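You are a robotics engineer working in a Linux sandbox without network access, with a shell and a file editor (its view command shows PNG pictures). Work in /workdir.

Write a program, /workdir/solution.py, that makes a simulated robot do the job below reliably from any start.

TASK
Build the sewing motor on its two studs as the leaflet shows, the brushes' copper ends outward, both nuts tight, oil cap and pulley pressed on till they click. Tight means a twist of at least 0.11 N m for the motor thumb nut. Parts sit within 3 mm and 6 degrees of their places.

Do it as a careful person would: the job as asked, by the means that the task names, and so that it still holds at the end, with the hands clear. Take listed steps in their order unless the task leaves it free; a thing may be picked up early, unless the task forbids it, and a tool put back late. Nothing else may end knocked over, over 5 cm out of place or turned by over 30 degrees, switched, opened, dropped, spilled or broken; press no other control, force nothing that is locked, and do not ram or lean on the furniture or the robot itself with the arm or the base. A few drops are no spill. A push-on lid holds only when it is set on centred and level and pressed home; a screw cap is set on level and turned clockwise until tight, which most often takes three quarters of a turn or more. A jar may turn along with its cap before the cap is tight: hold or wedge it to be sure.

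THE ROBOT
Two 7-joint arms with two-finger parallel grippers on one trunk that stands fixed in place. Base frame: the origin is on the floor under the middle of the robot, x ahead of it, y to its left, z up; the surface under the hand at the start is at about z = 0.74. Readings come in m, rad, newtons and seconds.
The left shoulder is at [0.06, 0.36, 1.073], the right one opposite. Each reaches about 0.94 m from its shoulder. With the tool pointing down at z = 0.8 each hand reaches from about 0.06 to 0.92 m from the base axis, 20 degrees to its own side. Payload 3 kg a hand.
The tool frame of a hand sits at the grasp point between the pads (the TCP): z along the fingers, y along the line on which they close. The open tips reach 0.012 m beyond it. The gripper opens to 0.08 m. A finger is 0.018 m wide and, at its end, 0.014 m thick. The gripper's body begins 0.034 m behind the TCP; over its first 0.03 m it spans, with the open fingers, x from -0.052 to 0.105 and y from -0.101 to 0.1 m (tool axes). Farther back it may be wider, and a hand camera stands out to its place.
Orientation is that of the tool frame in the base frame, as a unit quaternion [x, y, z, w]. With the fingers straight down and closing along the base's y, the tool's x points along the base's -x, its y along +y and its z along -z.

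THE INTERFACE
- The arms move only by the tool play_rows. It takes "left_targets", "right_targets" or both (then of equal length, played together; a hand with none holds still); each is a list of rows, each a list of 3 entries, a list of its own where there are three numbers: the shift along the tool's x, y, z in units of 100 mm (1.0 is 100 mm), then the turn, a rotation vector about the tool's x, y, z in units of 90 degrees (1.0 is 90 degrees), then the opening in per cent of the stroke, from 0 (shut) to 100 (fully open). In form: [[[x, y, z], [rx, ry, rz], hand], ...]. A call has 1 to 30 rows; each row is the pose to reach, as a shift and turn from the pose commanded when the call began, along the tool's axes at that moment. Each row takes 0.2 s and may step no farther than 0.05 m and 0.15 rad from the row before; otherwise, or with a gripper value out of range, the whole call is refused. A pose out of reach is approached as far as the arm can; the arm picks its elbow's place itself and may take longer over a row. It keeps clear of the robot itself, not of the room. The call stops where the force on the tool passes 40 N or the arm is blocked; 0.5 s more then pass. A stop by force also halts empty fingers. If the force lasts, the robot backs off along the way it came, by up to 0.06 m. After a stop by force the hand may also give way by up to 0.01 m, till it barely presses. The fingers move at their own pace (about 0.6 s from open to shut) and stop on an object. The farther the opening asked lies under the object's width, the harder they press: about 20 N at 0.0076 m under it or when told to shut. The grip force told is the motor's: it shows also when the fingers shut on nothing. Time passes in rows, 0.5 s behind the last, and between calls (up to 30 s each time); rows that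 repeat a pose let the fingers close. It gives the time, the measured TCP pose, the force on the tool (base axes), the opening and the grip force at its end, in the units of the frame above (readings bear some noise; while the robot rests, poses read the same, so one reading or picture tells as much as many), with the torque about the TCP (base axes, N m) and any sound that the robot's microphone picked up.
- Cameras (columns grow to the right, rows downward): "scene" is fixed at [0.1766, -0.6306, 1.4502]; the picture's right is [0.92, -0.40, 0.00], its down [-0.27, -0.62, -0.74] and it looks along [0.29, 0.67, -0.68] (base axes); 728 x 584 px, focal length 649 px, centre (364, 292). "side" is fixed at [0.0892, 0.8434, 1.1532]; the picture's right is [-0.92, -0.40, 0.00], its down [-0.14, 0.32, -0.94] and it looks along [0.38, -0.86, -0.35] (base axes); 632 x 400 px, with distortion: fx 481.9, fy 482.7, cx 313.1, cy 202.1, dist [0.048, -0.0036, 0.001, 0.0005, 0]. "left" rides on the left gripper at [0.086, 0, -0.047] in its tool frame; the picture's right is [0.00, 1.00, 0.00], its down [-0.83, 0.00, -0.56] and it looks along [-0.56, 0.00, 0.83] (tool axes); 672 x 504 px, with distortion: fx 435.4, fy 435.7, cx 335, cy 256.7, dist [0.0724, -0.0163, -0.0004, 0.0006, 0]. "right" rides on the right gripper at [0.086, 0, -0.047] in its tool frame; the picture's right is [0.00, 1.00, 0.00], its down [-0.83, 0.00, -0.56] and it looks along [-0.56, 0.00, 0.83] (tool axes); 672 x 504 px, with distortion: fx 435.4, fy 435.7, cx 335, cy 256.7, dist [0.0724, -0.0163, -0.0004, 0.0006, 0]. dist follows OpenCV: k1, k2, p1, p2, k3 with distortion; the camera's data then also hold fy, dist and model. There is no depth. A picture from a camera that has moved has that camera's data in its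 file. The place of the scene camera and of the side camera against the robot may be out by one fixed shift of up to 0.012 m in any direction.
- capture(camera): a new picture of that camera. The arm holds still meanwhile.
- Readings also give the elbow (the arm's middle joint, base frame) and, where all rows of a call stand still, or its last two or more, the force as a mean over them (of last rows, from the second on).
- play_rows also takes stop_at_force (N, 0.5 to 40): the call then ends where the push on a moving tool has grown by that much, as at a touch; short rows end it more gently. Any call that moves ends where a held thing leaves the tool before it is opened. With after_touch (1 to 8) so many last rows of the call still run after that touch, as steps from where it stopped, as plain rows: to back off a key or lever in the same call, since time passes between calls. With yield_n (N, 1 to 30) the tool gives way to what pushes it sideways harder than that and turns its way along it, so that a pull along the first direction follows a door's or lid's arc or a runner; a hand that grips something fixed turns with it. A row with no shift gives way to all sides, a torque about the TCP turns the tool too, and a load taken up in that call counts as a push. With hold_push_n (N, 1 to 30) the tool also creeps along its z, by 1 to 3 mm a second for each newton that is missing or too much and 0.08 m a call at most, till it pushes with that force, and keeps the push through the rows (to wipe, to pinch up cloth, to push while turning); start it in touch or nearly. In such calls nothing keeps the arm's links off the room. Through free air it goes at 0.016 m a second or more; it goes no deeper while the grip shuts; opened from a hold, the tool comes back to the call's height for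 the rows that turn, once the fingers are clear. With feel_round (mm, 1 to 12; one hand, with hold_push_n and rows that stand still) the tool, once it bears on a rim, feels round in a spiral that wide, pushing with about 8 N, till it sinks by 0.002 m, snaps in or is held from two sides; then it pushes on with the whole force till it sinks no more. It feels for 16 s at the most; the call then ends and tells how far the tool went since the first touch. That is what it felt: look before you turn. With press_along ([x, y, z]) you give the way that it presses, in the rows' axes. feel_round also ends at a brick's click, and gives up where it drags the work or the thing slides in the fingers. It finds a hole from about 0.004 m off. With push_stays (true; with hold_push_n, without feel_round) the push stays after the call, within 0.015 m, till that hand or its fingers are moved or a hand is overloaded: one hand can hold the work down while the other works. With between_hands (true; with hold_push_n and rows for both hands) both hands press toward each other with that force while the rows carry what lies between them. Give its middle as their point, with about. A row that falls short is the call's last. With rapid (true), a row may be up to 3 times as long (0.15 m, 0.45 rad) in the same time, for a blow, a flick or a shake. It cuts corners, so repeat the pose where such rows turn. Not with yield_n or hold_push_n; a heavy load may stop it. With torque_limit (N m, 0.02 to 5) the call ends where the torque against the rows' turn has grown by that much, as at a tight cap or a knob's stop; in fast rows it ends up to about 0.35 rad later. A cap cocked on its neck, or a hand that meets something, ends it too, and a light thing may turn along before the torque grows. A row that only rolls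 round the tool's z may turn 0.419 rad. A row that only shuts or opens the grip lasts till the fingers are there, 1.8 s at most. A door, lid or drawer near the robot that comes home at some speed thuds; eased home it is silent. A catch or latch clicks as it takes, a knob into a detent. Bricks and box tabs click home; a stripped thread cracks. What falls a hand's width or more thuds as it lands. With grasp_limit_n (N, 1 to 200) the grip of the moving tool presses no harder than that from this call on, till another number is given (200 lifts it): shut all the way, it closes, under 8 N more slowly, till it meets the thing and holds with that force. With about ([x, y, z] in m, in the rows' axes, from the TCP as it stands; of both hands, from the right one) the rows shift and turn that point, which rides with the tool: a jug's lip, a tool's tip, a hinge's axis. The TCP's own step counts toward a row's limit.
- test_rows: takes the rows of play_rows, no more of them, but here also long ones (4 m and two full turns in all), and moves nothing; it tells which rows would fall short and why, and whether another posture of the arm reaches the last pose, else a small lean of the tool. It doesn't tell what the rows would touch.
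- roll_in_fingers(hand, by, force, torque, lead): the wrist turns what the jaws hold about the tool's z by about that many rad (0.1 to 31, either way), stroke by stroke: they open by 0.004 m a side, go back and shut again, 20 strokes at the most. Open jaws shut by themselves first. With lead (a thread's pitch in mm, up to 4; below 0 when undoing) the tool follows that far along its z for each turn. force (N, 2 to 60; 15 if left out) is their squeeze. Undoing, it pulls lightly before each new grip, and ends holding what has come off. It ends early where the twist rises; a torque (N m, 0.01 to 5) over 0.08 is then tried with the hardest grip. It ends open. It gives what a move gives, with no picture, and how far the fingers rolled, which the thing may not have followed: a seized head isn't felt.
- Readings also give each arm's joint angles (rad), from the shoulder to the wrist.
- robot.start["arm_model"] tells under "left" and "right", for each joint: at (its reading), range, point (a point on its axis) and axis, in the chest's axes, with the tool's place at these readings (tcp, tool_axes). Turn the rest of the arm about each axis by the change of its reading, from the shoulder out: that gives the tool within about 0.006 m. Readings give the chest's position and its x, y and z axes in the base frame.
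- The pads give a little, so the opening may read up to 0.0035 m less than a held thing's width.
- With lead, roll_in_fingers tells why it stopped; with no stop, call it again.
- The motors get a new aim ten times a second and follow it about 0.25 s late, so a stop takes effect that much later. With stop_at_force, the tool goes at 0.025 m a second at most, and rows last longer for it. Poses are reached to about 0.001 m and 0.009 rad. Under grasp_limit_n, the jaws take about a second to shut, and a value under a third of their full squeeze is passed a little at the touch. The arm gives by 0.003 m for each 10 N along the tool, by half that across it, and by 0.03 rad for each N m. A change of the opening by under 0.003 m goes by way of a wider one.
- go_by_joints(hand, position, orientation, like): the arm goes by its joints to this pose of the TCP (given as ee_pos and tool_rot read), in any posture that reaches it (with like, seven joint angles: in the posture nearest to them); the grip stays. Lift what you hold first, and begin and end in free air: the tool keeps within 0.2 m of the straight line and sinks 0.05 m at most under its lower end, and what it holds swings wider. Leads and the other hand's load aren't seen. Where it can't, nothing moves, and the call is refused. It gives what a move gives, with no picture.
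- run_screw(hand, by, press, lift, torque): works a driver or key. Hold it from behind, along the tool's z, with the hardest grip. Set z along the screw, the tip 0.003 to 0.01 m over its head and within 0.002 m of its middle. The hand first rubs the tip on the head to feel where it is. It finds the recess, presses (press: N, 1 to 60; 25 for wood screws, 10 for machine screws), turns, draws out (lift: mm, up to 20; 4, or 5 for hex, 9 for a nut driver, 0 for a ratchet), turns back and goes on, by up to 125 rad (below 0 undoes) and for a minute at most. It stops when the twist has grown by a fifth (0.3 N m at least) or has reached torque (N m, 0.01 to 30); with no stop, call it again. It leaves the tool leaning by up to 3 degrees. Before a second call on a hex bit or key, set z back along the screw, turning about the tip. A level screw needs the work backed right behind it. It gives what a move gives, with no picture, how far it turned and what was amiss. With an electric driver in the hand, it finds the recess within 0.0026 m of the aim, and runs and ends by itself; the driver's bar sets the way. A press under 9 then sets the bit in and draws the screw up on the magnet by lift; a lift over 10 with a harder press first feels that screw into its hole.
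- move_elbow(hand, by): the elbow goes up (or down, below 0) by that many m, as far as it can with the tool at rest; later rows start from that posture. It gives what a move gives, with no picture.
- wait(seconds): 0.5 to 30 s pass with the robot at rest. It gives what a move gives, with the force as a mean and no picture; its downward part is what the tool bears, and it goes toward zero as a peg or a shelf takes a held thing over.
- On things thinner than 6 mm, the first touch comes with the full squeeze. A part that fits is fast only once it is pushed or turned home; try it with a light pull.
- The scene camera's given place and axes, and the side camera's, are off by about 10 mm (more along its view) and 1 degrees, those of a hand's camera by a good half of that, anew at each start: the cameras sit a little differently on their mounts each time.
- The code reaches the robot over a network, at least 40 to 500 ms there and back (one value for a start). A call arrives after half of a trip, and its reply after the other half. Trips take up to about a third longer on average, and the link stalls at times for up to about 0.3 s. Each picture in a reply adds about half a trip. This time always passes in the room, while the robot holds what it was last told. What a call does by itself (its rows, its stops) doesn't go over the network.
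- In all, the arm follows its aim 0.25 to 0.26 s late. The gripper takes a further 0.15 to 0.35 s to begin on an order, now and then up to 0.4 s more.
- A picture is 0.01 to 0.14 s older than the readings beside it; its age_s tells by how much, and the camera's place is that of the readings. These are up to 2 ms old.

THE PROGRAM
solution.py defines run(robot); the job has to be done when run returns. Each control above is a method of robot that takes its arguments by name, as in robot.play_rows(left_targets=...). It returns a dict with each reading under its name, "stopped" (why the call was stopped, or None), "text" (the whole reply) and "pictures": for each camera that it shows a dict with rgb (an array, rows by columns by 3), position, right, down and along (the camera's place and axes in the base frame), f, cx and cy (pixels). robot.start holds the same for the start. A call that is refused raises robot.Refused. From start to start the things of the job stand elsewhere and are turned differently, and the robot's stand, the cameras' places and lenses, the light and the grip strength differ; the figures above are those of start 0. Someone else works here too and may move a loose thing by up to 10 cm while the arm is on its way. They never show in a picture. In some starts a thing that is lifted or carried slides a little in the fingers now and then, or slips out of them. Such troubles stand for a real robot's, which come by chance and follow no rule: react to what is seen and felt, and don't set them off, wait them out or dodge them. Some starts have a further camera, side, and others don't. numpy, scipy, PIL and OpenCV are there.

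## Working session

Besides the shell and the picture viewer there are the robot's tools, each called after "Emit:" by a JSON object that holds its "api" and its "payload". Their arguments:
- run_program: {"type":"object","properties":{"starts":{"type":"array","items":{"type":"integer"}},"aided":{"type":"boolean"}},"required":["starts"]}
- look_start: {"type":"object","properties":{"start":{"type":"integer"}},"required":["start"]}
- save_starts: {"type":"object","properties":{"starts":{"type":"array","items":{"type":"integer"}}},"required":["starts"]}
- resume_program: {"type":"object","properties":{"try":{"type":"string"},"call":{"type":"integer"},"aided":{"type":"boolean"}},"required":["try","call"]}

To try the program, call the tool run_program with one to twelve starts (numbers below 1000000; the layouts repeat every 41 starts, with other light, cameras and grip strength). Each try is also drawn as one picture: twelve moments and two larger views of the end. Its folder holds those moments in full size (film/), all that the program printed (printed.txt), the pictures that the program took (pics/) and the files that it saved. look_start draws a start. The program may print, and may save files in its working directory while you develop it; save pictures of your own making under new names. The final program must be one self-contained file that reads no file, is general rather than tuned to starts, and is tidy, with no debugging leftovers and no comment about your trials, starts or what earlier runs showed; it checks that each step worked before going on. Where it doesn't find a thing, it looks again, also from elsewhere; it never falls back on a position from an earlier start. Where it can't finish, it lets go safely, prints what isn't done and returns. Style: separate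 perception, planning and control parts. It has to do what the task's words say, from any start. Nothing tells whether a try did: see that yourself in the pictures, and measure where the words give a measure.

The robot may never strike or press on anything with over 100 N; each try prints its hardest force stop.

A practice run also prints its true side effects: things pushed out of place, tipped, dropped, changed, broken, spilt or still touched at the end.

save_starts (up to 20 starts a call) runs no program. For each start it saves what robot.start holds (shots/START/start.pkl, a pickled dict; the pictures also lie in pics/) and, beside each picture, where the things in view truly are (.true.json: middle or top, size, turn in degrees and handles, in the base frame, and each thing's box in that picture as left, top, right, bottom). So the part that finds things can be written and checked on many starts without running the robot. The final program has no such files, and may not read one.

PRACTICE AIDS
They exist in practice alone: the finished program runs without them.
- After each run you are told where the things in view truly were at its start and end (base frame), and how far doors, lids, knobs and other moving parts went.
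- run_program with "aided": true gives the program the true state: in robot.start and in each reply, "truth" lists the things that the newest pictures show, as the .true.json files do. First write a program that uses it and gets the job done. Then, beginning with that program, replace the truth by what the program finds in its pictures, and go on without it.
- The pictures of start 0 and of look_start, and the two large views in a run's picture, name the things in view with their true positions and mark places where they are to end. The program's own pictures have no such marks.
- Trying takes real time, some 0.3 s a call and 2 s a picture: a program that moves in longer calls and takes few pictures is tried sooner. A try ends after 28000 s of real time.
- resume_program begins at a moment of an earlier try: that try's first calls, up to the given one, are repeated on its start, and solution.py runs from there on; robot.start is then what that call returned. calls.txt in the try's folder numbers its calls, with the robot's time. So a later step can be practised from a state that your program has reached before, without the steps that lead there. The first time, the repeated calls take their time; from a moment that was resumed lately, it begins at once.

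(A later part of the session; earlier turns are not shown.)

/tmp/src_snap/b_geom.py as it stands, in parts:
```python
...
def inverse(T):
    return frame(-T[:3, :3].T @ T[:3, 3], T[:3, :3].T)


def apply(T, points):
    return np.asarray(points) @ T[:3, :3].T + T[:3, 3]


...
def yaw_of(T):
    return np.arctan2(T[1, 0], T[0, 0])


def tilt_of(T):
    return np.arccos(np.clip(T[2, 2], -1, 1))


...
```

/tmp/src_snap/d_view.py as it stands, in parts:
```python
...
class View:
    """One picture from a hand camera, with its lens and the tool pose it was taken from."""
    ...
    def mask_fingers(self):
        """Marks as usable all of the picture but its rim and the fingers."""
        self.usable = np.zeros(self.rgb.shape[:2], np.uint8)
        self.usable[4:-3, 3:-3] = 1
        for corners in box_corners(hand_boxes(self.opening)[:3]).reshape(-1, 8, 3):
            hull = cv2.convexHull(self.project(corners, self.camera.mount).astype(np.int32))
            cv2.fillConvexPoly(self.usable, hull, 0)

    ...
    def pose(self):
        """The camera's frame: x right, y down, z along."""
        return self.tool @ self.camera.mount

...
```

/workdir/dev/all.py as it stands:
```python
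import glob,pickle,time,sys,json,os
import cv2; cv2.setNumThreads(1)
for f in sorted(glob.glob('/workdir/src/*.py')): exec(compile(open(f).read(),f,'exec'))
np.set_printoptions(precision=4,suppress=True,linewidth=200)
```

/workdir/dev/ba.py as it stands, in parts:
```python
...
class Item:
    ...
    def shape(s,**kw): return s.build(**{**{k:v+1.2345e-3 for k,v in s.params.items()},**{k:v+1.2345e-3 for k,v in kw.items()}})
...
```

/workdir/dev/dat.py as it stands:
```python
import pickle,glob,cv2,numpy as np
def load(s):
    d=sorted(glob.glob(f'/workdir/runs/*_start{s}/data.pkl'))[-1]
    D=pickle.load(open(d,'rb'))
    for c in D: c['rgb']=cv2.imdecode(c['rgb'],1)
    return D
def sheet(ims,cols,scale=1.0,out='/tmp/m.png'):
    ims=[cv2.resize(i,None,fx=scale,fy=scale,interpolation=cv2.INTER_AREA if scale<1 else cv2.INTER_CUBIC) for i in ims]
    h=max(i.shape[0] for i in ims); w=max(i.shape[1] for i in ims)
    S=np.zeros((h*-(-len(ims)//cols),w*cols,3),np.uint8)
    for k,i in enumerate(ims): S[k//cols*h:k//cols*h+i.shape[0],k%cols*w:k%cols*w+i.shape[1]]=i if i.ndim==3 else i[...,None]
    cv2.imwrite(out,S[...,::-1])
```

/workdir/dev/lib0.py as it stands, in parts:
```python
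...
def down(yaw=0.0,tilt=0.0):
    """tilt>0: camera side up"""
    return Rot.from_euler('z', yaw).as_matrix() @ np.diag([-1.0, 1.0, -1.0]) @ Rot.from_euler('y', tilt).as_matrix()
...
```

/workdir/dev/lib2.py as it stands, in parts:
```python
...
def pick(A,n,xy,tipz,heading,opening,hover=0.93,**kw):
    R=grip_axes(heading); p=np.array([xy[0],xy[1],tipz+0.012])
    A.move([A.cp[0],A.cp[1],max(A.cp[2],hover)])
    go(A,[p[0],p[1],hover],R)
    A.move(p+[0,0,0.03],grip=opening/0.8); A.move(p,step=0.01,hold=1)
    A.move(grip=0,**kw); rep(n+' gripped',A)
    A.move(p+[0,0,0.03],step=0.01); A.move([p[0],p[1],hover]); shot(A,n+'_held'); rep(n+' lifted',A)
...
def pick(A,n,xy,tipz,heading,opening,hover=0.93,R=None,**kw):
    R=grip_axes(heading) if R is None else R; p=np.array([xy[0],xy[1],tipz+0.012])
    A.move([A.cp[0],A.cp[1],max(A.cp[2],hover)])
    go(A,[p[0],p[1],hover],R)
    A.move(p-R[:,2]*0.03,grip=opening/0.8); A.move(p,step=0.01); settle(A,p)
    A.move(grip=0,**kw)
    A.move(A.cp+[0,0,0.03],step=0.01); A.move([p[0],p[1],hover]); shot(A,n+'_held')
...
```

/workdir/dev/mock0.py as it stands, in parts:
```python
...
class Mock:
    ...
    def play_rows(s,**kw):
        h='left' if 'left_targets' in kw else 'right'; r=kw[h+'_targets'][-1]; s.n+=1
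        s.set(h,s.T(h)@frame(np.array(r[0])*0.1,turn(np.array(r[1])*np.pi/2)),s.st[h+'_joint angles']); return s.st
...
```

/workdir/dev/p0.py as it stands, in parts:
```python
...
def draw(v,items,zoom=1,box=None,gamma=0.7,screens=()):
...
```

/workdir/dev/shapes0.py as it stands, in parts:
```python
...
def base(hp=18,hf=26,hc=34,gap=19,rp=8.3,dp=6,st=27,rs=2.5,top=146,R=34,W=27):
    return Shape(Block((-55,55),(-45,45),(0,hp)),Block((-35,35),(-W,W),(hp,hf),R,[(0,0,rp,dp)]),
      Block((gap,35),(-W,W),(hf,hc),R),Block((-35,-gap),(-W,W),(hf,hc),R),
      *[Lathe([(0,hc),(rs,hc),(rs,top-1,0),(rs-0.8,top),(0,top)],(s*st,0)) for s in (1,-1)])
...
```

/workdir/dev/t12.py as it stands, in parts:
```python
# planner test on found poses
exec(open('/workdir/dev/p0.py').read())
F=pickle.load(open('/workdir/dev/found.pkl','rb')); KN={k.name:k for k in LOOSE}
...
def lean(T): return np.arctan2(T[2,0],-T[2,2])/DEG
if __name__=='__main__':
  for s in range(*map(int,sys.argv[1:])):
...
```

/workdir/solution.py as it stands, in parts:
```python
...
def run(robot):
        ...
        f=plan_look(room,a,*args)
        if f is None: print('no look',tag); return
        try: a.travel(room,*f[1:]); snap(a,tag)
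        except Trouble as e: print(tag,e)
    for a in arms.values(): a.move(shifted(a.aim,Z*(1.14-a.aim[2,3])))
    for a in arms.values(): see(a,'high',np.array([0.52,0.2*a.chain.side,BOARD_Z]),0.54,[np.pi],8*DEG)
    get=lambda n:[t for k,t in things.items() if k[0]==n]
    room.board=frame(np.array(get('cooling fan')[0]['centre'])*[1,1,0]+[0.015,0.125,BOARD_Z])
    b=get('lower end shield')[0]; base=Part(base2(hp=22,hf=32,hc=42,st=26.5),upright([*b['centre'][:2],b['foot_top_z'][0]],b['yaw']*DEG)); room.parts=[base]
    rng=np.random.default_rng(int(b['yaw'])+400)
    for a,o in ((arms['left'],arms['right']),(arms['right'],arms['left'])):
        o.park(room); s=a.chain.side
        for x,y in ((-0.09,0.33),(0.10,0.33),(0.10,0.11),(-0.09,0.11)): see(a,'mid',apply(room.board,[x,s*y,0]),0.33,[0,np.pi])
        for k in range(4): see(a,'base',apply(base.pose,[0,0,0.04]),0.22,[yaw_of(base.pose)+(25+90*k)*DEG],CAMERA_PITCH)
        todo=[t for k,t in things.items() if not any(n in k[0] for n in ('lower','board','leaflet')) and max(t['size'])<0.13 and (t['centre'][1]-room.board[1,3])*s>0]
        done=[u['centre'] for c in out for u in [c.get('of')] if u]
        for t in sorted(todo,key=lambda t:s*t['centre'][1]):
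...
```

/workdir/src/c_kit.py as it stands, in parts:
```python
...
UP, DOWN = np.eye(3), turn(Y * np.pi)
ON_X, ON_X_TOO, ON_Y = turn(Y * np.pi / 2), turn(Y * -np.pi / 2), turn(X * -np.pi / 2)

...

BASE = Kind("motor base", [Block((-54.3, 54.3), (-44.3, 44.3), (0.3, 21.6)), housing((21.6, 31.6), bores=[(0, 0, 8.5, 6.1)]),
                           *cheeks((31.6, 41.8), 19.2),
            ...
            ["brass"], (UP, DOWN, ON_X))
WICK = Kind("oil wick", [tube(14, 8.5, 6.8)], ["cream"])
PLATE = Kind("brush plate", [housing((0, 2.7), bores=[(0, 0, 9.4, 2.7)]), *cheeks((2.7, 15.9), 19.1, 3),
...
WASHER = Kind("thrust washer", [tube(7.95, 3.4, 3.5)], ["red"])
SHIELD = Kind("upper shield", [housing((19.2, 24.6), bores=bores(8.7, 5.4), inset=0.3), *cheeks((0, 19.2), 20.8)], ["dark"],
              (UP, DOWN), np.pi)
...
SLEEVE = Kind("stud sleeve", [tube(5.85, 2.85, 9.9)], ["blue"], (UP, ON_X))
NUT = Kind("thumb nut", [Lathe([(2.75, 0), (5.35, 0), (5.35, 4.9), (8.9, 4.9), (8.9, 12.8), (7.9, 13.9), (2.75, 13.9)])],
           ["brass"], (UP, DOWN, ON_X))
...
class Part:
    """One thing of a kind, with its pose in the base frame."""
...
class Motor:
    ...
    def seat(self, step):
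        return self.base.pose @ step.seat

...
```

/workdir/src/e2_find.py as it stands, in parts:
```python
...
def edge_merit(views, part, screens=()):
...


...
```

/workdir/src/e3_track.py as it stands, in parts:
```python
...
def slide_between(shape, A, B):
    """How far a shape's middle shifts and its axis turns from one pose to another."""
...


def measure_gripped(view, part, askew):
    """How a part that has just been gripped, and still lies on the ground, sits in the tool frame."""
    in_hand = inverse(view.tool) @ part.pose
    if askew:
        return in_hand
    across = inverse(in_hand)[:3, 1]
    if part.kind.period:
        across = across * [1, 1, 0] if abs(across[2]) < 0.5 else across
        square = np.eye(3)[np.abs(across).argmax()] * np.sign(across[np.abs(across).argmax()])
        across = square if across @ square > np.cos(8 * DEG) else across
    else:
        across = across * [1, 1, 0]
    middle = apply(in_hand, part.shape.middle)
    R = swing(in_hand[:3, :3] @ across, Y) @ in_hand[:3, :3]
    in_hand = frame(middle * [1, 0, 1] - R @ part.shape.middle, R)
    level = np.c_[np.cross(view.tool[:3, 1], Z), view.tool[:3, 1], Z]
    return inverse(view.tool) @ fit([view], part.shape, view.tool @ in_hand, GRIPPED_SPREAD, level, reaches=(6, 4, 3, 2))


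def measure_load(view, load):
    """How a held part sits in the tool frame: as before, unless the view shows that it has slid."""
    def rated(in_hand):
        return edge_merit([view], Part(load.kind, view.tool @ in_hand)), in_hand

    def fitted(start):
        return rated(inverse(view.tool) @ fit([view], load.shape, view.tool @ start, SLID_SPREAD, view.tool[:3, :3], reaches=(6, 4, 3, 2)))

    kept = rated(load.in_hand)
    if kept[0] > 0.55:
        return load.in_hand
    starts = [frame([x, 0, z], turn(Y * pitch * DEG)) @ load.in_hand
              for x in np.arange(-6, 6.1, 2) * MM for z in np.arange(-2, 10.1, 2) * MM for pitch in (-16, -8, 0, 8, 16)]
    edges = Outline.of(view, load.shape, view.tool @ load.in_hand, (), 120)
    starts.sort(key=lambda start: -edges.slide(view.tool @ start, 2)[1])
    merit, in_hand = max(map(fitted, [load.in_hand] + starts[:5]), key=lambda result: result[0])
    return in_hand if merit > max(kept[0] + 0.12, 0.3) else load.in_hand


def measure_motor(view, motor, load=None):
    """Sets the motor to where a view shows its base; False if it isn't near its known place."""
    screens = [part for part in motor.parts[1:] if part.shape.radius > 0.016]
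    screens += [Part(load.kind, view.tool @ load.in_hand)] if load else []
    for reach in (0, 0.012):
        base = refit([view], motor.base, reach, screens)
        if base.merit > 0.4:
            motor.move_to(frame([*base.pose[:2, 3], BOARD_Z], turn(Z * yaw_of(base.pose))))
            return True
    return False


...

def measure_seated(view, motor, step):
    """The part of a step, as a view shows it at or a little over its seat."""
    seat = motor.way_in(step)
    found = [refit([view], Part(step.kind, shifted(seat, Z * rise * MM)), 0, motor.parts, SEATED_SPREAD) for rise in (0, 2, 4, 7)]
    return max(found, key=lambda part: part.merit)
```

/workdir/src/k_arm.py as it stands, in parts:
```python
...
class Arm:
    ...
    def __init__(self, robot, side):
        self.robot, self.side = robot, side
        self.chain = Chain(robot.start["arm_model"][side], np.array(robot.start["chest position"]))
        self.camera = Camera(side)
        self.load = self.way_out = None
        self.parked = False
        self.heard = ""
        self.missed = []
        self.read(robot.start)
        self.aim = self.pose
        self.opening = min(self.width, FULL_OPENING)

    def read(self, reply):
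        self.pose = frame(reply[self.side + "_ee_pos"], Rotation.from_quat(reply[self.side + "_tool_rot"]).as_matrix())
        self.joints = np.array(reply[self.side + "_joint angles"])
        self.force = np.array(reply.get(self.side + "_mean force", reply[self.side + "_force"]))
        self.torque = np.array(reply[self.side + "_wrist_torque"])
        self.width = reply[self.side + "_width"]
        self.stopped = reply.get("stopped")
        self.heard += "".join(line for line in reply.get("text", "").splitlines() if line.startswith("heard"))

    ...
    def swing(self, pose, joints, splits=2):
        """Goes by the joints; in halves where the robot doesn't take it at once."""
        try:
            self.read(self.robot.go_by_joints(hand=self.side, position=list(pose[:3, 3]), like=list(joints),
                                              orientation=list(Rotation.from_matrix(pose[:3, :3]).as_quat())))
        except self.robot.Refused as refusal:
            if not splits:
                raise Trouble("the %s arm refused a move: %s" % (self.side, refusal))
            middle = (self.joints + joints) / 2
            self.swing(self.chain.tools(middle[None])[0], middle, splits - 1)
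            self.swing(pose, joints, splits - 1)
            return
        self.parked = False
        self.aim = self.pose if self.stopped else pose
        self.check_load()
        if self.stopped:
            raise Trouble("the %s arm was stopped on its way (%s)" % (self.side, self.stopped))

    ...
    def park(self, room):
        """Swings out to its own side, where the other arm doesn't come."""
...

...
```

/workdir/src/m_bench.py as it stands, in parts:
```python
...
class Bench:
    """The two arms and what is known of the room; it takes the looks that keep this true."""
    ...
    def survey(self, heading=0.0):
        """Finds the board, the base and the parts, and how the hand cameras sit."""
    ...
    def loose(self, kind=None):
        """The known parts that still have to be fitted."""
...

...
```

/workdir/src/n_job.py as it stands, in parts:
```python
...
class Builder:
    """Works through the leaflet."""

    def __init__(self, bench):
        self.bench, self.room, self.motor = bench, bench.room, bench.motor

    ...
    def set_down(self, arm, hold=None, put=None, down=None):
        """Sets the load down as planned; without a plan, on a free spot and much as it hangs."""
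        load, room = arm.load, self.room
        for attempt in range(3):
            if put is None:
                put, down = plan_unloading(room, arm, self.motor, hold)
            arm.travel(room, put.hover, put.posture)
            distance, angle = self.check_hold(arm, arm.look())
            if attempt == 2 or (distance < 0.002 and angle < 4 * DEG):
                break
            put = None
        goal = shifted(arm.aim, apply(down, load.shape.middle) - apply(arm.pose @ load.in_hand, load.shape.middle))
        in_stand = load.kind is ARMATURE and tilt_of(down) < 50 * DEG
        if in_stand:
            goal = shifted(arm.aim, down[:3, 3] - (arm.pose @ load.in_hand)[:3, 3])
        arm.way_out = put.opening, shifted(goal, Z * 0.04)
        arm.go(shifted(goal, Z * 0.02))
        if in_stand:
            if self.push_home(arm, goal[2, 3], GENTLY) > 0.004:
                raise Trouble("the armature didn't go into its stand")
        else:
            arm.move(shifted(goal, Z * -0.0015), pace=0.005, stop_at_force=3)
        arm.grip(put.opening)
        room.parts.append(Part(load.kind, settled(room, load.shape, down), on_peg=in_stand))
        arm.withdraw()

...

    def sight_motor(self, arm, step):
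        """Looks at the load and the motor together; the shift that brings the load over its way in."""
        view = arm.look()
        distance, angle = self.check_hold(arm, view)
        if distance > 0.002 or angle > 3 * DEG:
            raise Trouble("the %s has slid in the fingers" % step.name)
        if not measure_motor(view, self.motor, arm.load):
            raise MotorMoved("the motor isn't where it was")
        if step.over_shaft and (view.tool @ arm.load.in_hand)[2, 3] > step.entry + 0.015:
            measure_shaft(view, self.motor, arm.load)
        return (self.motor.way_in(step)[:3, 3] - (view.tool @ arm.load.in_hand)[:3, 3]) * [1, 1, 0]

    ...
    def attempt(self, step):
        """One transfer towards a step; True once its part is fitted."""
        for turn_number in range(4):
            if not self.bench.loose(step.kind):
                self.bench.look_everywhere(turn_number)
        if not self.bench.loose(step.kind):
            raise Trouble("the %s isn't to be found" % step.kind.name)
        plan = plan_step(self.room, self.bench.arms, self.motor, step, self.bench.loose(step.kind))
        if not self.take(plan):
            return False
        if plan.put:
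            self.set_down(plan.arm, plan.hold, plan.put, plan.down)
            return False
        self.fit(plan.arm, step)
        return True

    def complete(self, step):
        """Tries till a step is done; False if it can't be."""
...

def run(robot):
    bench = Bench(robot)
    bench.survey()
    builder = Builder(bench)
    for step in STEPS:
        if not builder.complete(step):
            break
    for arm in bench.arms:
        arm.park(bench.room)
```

```bash
cd /workdir; cat > dev/hooks.py <<'E'


# ---------------------------------------------------------------- development hooks
import pickle, time, os, traceback, sys, builtins
cv2.setNumThreads(1)
np.set_printoptions(precision=2, suppress=True, linewidth=220)
G = globals()
class D:
    calls = 0; clock = 0; truth = []; looks = 0; tag = ''; bench = None; last = None
def print(*a): builtins.print('[%4d %4.0f]' % (D.calls, D.clock), *a, flush=True)
def _named():
    out = {}
    for k, v in G.items():
        if isinstance(v, type) and v.__module__ == D.__module__: out[k] = v
        if isinstance(v, Kind):
            out[k] = v; out[k + '.shape'] = v.shape
        if k in ('UP', 'DOWN', 'ON_X', 'ON_X_TOO', 'ON_Y'): out[k] = v
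    return out
def dump(obj, path):
    ids = {id(v): k for k, v in _named().items()}
    class P(pickle.Pickler):
        def persistent_id(s, o): return 'robot' if isinstance(o, Spy) else ids.get(id(o))
    with open(path, 'wb') as f: P(f).dump(obj)
def undump(path, robot=None):
    names = dict(_named(), robot=robot)
    class U(pickle.Unpickler):
        def persistent_load(s, k): return names[k]
    return U(open(path, 'rb')).load()
class Spy:
    def __init__(s, r): s.r = r; s.start = r.start; s.Refused = r.Refused
    def __getattr__(s, n):
        f = getattr(s.r, n)
        def g(**k):
            D.calls += 1
            try: r = f(**k)
            except s.Refused as e:
                print('REFUSED', n, e, {a: np.array(b) for a, b in k.items() if a in ('position', 'orientation', 'like')}); raise
            D.clock = r.get('clock', D.clock); D.last = r
            if r.get('truth'): D.truth = r['truth']
            extra = [l for l in r['text'].split('\n') if l and not l.startswith(('left', 'right', 'chest', 'clock', 'stopped', 'truth', 'taken')) and n != 'capture']
            h = k.get('hand') or ('left' if 'left_targets' in k else 'right')
            if r.get('stopped') or extra:
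                print('    .', n, 'z%.1f' % (1e3 * (r[h + '_ee_pos'][2] - BOARD_Z)), 'F', np.array(r[h + '_force']), 'T', np.array(r[h + '_wrist_torque']), (r.get('stopped') or '')[:150].replace('the commanded pose now', '').replace('the force on the tool changed by as much as was asked', 'FORCE')[:110], *extra)
            return r
        return g
def wrapf(owner, name, before=None, after=None):
    f = owner[name] if isinstance(owner, dict) else getattr(owner, name)
    def g(*a, **k):
        if before: before(*a, **k)
        r = f(*a, **k)
        if after: after(r, *a, **k)
        return r
    owner.__setitem__(name, g) if isinstance(owner, dict) else setattr(owner, name, g)
def mm(v): return np.round(np.array(v) * 1e3, 1)
def lean(T): return np.arctan2(T[2, 0], -T[2, 2]) / DEG
def terr(part):
    key = {'thumb nut': 'zzz', 'upper shield': 'upper end', 'motor base': 'lower end', 'oil wick': 'wick'}.get(part.kind.name, part.kind.name)
    c = [t for t in D.truth if key in t['name']]
    if not c: return ''
    t = min(c, key=lambda t: np.linalg.norm(t['centre'] - part.middle))
    return 'truth-%s tilt%d' % (mm(t['centre'] - part.middle), t['tilt'])
def desc(p): return 'None' if p is None else '%s at %s tilt %.0f yaw %.0f m%.2f %s' % (p.kind.name, mm(p.middle - Z * BOARD_Z), tilt_of(p.pose) / DEG, yaw_of(p.pose) / DEG, p.merit, terr(p))
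def saved_look(v, arm):
    D.looks += 1; os.makedirs('looks', exist_ok=True)
    b = D.bench
    dump(dict(png=cv2.imencode('.png', v.rgb)[1], f={k: x for k, x in v.__dict__.items() if k not in ('rgb', 'usable')}, load=arm.load, room=b.room, motor=b.motor, truth=D.truth, tag=D.tag, aim=arm.aim), 'looks/%04d.pkl' % D.calls)
wrapf(Arm, 'look', after=saved_look)
wrapf(Bench, '__init__', before=lambda s, r: setattr(D, 'bench', s))
wrapf(Bench, 'survey', after=lambda r, s, *a: [print('  found', desc(p)) for p in s.room.parts if not p.on_peg])
wrapf(Bench, 'refresh', after=lambda r, s, v: print('  refresh', len(v), 'views:', [(p.kind.name, round(p.merit, 2)) for p in s.loose() if not p.on_peg]))
def at_attempt(s, step):
    D.tag = step.name; os.makedirs('state', exist_ok=True); dump(s.bench, 'state/%d.pkl' % D.calls); print('==', step.name)
wrapf(Builder, 'attempt', before=at_attempt)
wrapf(G, 'plan_step', after=lambda p, *a: print('  plan', p.arm.side, p.part.kind.name, 'lean %.0f head %.0f c%.1f open+%.0f' % (lean(p.pick.pose), yaw_of(p.pick.pose) / DEG, p.pick.cost, 1e3 * (p.pick.opening - p.hold.width)), 'SKEW' * p.hold.askew, 'PUT lean %.0f tilt %.0f at %s' % (lean(p.put.pose), tilt_of(p.down) / DEG, mm(p.down[:2, 3])) if p.put else ''))
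wrapf(G, 'resight', after=lambda r, room, v, p, *a: print('  resight', desc(r), 'moved', mm(r.middle - p.middle) if r else ''))
wrapf(G, 'measure_gripped', after=lambda r, v, p, *a: print('  gripped w%.1f' % (v.opening * 1e3), 'in hand', mm(r[:3, 3]), 'vs', mm((inverse(v.tool) @ p.pose)[:3, 3]), 'm%.2f' % edge_merit([v], Part(p.kind, v.tool @ r))))
wrapf(G, 'measure_load', after=lambda r, v, l: print('  load m%.2f' % edge_merit([v], Part(l.kind, v.tool @ r)), 'w%.1f' % (v.opening * 1e3), '' if r is l.in_hand else 'SLID %s %.1f deg' % (mm(apply(r, l.shape.middle) - apply(l.in_hand, l.shape.middle)), slide_between(l.shape, r, l.in_hand)[1] / DEG)))
wrapf(Builder, 'sight_motor', after=lambda r, s, arm, st: print('  miss(tool)', mm(r @ arm.aim[:3, :3])[:2], 'z%.1f' % mm(arm.pose[2, 3] - BOARD_Z), 'pose-aim', mm((arm.pose - arm.aim)[:3, 3] @ arm.aim[:3, :3]), 'base', mm(s.motor.base.pose[:2, 3]), '%.2f' % (yaw_of(s.motor.base.pose) / DEG), 'm%.2f' % s.motor.base.merit, 'F', arm.force))
wrapf(Builder, 'push_home', after=lambda r, s, arm, *a: print('  pushed: short %.1f' % mm(r), 'F', arm.force, arm.heard))
wrapf(G, 'measure_seated', after=lambda r, v, m, st: print('  seated', desc(r), 'off', mm(r.pose[:3, 3] - m.seat(st)[:3, 3])))
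_run = run
def run(robot):
    t0 = time.time(); spy = Spy(robot)
    try:
        if robot.start['clock'] > 0:
            d, n = open('/workdir/dev/resume.txt').read().split()[:2]
            D.calls = int(n); D.bench = bench = undump('/workdir/runs/%s/state/%s.pkl' % (d, n), spy)
            if 'experiment' in G: experiment(bench)
            else: finish(bench)
        else: _run(spy)
    except Exception: builtins.print(traceback.format_exc())
    print('END real %.0f cpu %.0f' % (time.time() - t0, time.process_time()))
E
cat > dev/build.sh <<'E'
#!/bin/bash
# build.sh [dev [extra.py]] : concatenates src (and the hooks) into solution.py
cd /workdir; cat src/*.py > solution.py
if [ "$1" = dev ]; then cat dev/hooks.py $2 >> solution.py; fi
python -c "import ast;ast.parse(open('solution.py').read())" && wc -l solution.py
E
chmod +x dev/build.sh
python - <<'E'
p='src/n_job.py'; s=open(p).read()
a=s.index("def run(robot)")
s=s[:a]+'''def finish(bench):
    """Fits the parts that are still missing, and takes the hands clear."""
    builder = Builder(bench)
    for step in STEPS[len(bench.motor.parts) - 1:]:
        if not builder.complete(step):
            break
    for arm in bench.arms:
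        arm.park(bench.room)


def run(robot):
    bench = Bench(robot)
    bench.survey()
    finish(bench)
'''
open(p,'w').write(s)
p='src/e3_track.py'; s=open(p).read()
s=s.replace('''        if base.merit > 0.4:
''','''        motor.base.merit = base.merit
        if base.merit > 0.4:
''')
open(p,'w').write(s)
E
dev/build.sh dev; cat /tmp/a.txt /tmp/b.txt | wc -l
```

```text
2444 solution.py
16
```

Emit:
{"api": "run_program", "payload": {"starts": [0], "aided": true}}

```text
start 0: the program ran to its end; ended at 358 s after 182 calls; force stops 0; side effects: mo brush is still touched; picture: runs/022_start0/film.png
truly, at the start (base frame, m): lower end shield middle [0.434, 0.063, 0.825], turned 60.0 degrees; bearing bush middle [0.33, 0.176, 0.759], turned 177.0 degrees; felt oil wick middle [0.38, 0.226, 0.761], turned -90.0 degrees; bearing bush middle [0.493, -0.333, 0.759], turned 28.0 degrees; felt oil wick middle [0.38, -0.146, 0.761], turned -90.0 degrees; brush plate middle [0.414, 0.423, 0.76], turned -178.0 degrees; carbon brush middle [0.574, 0.054, 0.758], turned -53.0 degrees; carbon brush middle [0.587, 0.289, 0.758], turned 24.0 degrees; field stack middle [0.341, 0.341, 0.776], turned 170.0 degrees; armature middle [0.467, 0.315, 0.769], turned 1.0 degrees; cooling fan middle [0.46, -0.085, 0.762], turned -90.0 degrees; thrust washer middle [0.46, -0.155, 0.763], turned -90.0 degrees; upper end shield middle [0.309, -0.237, 0.761], turned 90.0 degrees; stud sleeve middle [0.38, -0.21, 0.761], turned -90.0 degrees; stud sleeve middle [0.38, -0.27, 0.761], turned -90.0 degrees; oil cap middle [0.323, -0.142, 0.757], turned -38.0 degrees
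truly, at the end (base frame, m): lower end shield middle [0.434, 0.063, 0.825], turned 60.0 degrees; bearing bush middle [0.33, 0.176, 0.759], turned 177.0 degrees; felt oil wick middle [0.38, 0.226, 0.761], turned -90.0 degrees; bearing bush middle [0.435, 0.063, 0.787], turned -48.0 degrees; felt oil wick middle [0.436, 0.064, 0.794], turned -79.0 degrees; brush plate middle [0.434, 0.063, 0.805], turned -120.0 degrees; carbon brush middle [0.574, 0.054, 0.758], turned -53.0 degrees; carbon brush middle [0.443, 0.062, 1.091], turned 0.0 degrees; field stack middle [0.341, 0.341, 0.776], turned 170.0 degrees; armature middle [0.467, 0.315, 0.769], turned 1.0 degrees; cooling fan middle [0.46, -0.085, 0.762], turned -90.0 degrees; thrust washer middle [0.46, -0.155, 0.763], turned -90.0 degrees; upper end shield middle [0.309, -0.237, 0.761], turned 90.0 degrees; stud sleeve middle [0.38, -0.21, 0.761], turned -90.0 degrees; stud sleeve middle [0.38, -0.27, 0.761], turned -90.0 degrees; oil cap middle [0.323, -0.142, 0.757], turned -38.0 degrees
 [ 0.2 -0.8 -0.3] base [433.9  63. ] 60.22 m0.42 F [ 0.34  0.41 -0.28]
[ 130  260]   seated oil wick at [434.   62.4  41.2] tilt 4 yaw 60 m0.33 truth-[-0.  -1.4  1.8] tilt20 off [ 0.3 -0.5  6.2]
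[ 131  263] == brush plate
[ 131  263]   plan left brush plate lean -0 head 2 c1.5 open+14  
[ 137  274]   resight brush plate at [414.  423.2   8. ] tilt 0 yaw 2 m0.65 truth-[ 0.  -0.2  0. ] tilt0 moved [0.3 0.5 0. ]
[ 143  283]   gripped w53.6 in hand [ 0.1 -0.1 13.1] vs [ 0.3  0.3 13.1] m0.44
[ 148  293]   load m0.44 w53.6 
[ 148  293]   miss(tool) [ 0.1 -0. ] z186.5 pose-aim [ 0.3  0.2 -0.3] base [433.8  62.8] 60.37 m0.49 F [-0.03  0.05 -0.14]
[ 152  300]   load m0.41 w53.6 
[ 152  300]   miss(tool) [0.5 0.2] z161.8 pose-aim [0.2 0.2 0.3] base [434.1  63. ] 60.38 m0.46 F [-0.12 -0.2  -0.46]
[ 153  306]   pushed: short -1.5 F [-0.8 -0.8  0.5] 
[ 157  311]   seated brush plate at [434.1  63.   53.6] tilt 0 yaw 60 m0.55 truth-[-0.1  0.  -0.6] tilt0 off [-0.  -0.1  3.6]
[ 158  315] == first brush
[ 158  315]   plan left carbon brush lean -0 head 24 c0.3 open+14  
[ 163  322]   resight carbon brush at [586.5 288.6   5.9] tilt 0 yaw 25 m0.71 truth-[0.5 0.4 0.1] tilt0 moved [ 0.4 -0.   0. ]
[ 169  331]   gripped w14.9 in hand [ 0.1  0.2 18.1] vs [ 0.6  0.1 18.1] m0.45
[ 174  339]   load m0.68 w14.9 SLID [-0.5  0.1  0.4] 2.4 deg
[ 174  339]   miss(tool) [ 0.1 -0.1] z190.8 pose-aim [-0.3  0.  -0.3] base [433.7  62.1] 60.16 m0.44 F [ 0.39  0.09 -0.12]
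[ 178  349]   load m0.56 w14.9 
[ 178  349] first brush: the motor isn't where it was
Traceback (most recent call last):
  File "solution.py", line 2442, in run
    else: _run(spy)
          ~~~~^^^^^
  File "solution.py", line 2352, in run
    finish(bench)
    ~~~~~~^^^^^^^
  File "solution.py", line 2343, in finish
    if not builder.complete(step):
           ~~~~~~~~~~~~~~~~^^^^^^
  File "solution.py", line 2329, in complete
    self.recover(trouble)
    ~~~~~~~~~~~~^^^^^^^^^
  File "solution.py", line 2303, in recover
    self.set_down(arm)
    ~~~~~~~~~~~~~^^^^^
  File "solution.py", line 2176, in set_down
    put, down = plan_unloading(room, arm, self.motor, hold)
                ~~~~~~~~~~~~~~^^^^^^^^^^^^^^^^^^^^^^^^^^^^^
  File "solution.py", line 1776, in plan_unloading
    for down in [hold.down] * bool(hold) + [levelled(grip_axes(0, lean * DEG) @ load.in_hand[:3, :3]) for lean in (0, 30, -20)]:
                 ^^^^^^^^^
AttributeError: 'NoneType' object has no attribute 'down'

[ 182  357] END real 464 cpu 79
```

```bash
cd /workdir; cut -c1-250 runs/022_start0/printed.txt | head -48; cat /tmp/a.txt /tmp/b.txt | wc -l; ps aux | grep -c t8.py
```

```text
[  66  123]   found motor base at [433.9  62.8  73.1] tilt 0 yaw 60 m0.00 truth-[ 0.1  0.2 -0.1] tilt0
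[  66  123]   found field stack at [340.3 341.1  23.8] tilt 0 yaw 169 m0.65 truth-[ 0.7 -0.1  0.2] tilt0
[  66  123]   found armature at [466.8 315.   16.9] tilt 90 yaw 91 m0.55 truth-[ 0.2 -0.   0.1] tilt90
[  66  123]   found upper shield at [ 308.6 -237.     8.5] tilt 20 yaw 90 m0.57 truth-[ 0.4 -0.   0.5] tilt20
[  66  123]   found brush plate at [413.6 422.7   8. ] tilt 0 yaw 2 m0.68 truth-[0.4 0.3 0. ] tilt0
[  66  123]   found bearing bush at [ 493.1 -333.3    7. ] tilt 0 yaw -0 m0.63 truth-[-0.1  0.3 -0. ] tilt0
[  66  123]   found oil cap at [ 322.9 -142.2    5. ] tilt 0 yaw 1 m0.63 truth-[ 0.1  0.2 -0. ] tilt0
[  66  123]   found bearing bush at [330.  175.7   7. ] tilt 0 yaw -1 m0.62 truth-[ 0.   0.3 -0. ] tilt0
[  66  123]   found thumb nut at [ 467.  -235.5    7. ] tilt 0 yaw 0 m0.61 
[  66  123]   found thumb nut at [ 418.9 -344.1    7. ] tilt 0 yaw 1 m0.60 
[  66  123]   found carbon brush at [586.1 288.6   5.9] tilt 0 yaw 24 m0.60 truth-[0.9 0.4 0.1] tilt0
[  66  123]   found carbon brush at [573.7  53.9   5.9] tilt 0 yaw -52 m0.54 truth-[0.3 0.1 0.1] tilt0
[  66  123]   found pulley at [ 504.  -189.5    7.9] tilt 0 yaw -0 m0.48 
[  66  123] == lower bush
[  66  123]   plan right bearing bush lean 0 head -45 c0.2 open+14  
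[  70  159]   resight bearing bush at [ 492.7 -333.2    7. ] tilt 0 yaw 0 m0.70 truth-[ 0.3  0.2 -0. ] tilt0 moved [-0.4  0.   0. ]
[  76  169]   gripped w14.4 in hand [ 0.   0.1 21.4] vs [ 0.7  0.3 21.4] m0.53
[  81  178]   load m0.61 w14.4 
[  81  178]   miss(tool) [ 0.1 -0.2] z194.5 pose-aim [0.1 0.3 0. ] base [434.   63.3] 60.36 m0.58 F [ 0.17 -0.11 -0.01]
[  85  188]   load m0.28 w14.4 
[  85  188]   miss(tool) [-0.3 -0.7] z58.7 pose-aim [ 0.5  0.8 -0.2] base [434.1  63.1] 60.53 m0.42 F [ 0.12 -0.17  0.01]
[  88  193]   load m0.30 w14.4 
[  88  193]   miss(tool) [-0.2  0.3] z58.7 pose-aim [ 0.9  0.4 -0.2] base [434.   62.9] 60.48 m0.44 F [ 0.08 -0.12 -0.3 ]
[  91  198]   load m0.26 w14.4 
[  91  198]   miss(tool) [0.8 0.3] z59.0 pose-aim [-0.2  0.2 -0.5] base [434.1  63.2] 60.68 m0.40 F [-0.11  0.05 -0.31]
[  94  201]   load m0.28 w14.4 
[  94  201]   miss(tool) [-0.3  0.3] z58.3 pose-aim [ 0.1 -0.1  0.2] base [434.1  63.2] 60.44 m0.43 F [ 0.11 -0.3   0.02]
[  97  205]   load m0.24 w14.4 
[  97  205]   miss(tool) [0.7 0.2] z58.5 pose-aim [-0.6 -0.1  0. ] base [433.9  63.3] 60.61 m0.43 F [-0.07  0.11  0.21]
[ 102  213]   seated bearing bush at [434.5  62.5  33.8] tilt 1 yaw 60 m0.17 truth-[0.5 0.5 2.2] tilt43 off [ 0.3 -0.2  1.8]
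[ 103  216] == lower wick
[ 103  216]   plan right oil wick lean -0 head -136 c0.8 open+14  
[ 108  223]   resight oil wick at [ 380.2 -146.     9.4] tilt 0 yaw 2 m0.64 truth-[-0.2 -0.  -0.4] tilt0 moved [ 0.3  0.3 -0. ]
[ 114  232]   gripped w26.6 in hand [-0.9  0.  14.2] vs [ 0.3  0.3 14.2] m0.55
[ 119  240]   load m0.47 w26.6 
[ 119  240]   miss(tool) [ 1.5 -0.5] z187.4 pose-aim [-0.1  0.4 -0.1] base [433.8  63.3] 60.16 m0.57 F [0.19 0.13 0.04]
[ 123  250]   load m0.34 w26.6 
[ 123  250]   miss(tool) [-0.1  1. ] z59.3 pose-aim [ 0.  -0.7 -0.8] base [433.9  63.2] 60.14 m0.45 F [ 0.32  0.24 -0.26]
[ 126  254]   load m0.38 w26.6 
[ 126  254]   miss(tool) [-0.1  0.1] z58.8 pose-aim [ 0.2 -0.8 -0.3] base [433.9  63. ] 60.22 m0.42 F [ 0.34  0.41 -0.28]
[ 130  260]   seated oil wick at [434.   62.4  41.2] tilt 4 yaw 60 m0.33 truth-[-0.  -1.4  1.8] tilt20 off [ 0.3 -0.5  6.2]
[ 131  263] == brush plate
[ 131  263]   plan left brush plate lean -0 head 2 c1.5 open+14  
[ 137  274]   resight brush plate at [414.  423.2   8. ] tilt 0 yaw 2 m0.65 truth-[ 0.  -0.2  0. ] tilt0 moved [0.3 0.5 0. ]
[ 143  283]   gripped w53.6 in hand [ 0.1 -0.1 13.1] vs [ 0.3  0.3 13.1] m0.44
[ 148  293]   load m0.44 w53.6 
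[ 148  293]   miss(tool) [ 0.1 -0. ] z186.5 pose-aim [ 0.3  0.2 -0.3] base [433.8  62.8] 60.37 m0.49 F [-0.03  0.05 -0.14]
[ 152  300]   load m0.41 w53.6 
40
1
```

```bash
cd /workdir; export OMP_NUM_THREADS=1 OPENBLAS_NUM_THREADS=1; cat > dev/lk.py <<'E'
# loads looks of dev runs
exec(open('/workdir/dev/p0.py').read())
run=None
_h=open('/workdir/dev/hooks.py').read()
exec(_h[:_h.index('def saved_look')].replace("def print(*a)","def _p(*a)").replace('precision=2','precision=4'))
def rdir(r): return sorted(glob.glob('/workdir/runs/%s*'%r))[-1]
def look(r,n):
    d=undump('%s/looks/%04d.pkl'%(rdir(r),n)); v=View.__new__(View); v.__dict__.update(d['f']); v.rgb=cv2.imdecode(d['png'],1); v.mask_fingers()
    for k in ('load','room','motor','truth','tag','aim'): setattr(v,k,d[k])
    D.truth=v.truth
    return v
def looks(r): return sorted(int(os.path.basename(f)[:4]) for f in glob.glob(rdir(r)+'/looks/*.pkl'))
def items(v):
    out=[(p.shape,p.pose) for p in (v.motor.parts if v.motor else [])]
    return out+([(v.load.shape,v.tool@v.load.in_hand)] if v.load else [])
def raw(v,gamma=0.7): return (255*(v.rgb/255.)**gamma).astype(np.uint8)
if __name__=='__main__' and len(sys.argv)>2 and sys.argv[0].endswith('lk.py'):
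    ims=[]
    for a in sys.argv[2:]:
        v=look(sys.argv[1],int(a.rstrip('o'))); im=draw(v,items(v)) if a.endswith('o') else raw(v)
        im=np.ascontiguousarray(im); cv2.putText(im,a+' '+v.tag,(5,20),0,0.6,(255,255,0),2); ims.append(im)
    sheet(ims,2 if len(ims)<=4 else 3,1.0 if len(ims)<=4 else 0.75)
E
python dev/lk.py 022 81 97 97o 102; cat /tmp/r8.txt
```

```text
41 40s 12 
42 32s 12 nut 0.53 r1,
43 37s 12 **bush 0.59 r0 tilt0 (bearing bush d0 t180), 
44 59s 12 stack 0.35, 
45 25s 12 pulley 0.65 r1, nut 0.50 r1,
46 38s 12 nut 0.51 r1, pulley 0.39 r0
47 39s 12 nut 0.53 r1, 
48 32s 12 nut 0.62 r1, 
49 62s 12 
50 31s 12 
51 34s 12 
52 53s 12 
53 46s 12 
54 60s 12 
55 42s 12 **brush 0.49 r3 tilt180 (carbon brush d0 t0), 
56 38s 12 
57 51s 12 
58 33s 12 pulley 0.44 r2
59 41s 10 
60 71s 12 pulley 0.44 r2
61 40s 11 
62 42s 12 
63 44s 12 **brush 0.49 r3 tilt180 (carbon brush d0 t0),
64 39s 12 
65 34s 12 
66 33s 12 brush 0.31
67 37s 12 
68 40s 12 
69 62s 11 
70 55s 12 
71 41s 12 
72 30s 12 
73 35s 12 nut 0.61 r1, 
74 51s 12 
75 30s 12 
76 33s 12 
77 31s 12 brush 0.39
78 51s 12 
79 49s 12 
80 33s 12 
```

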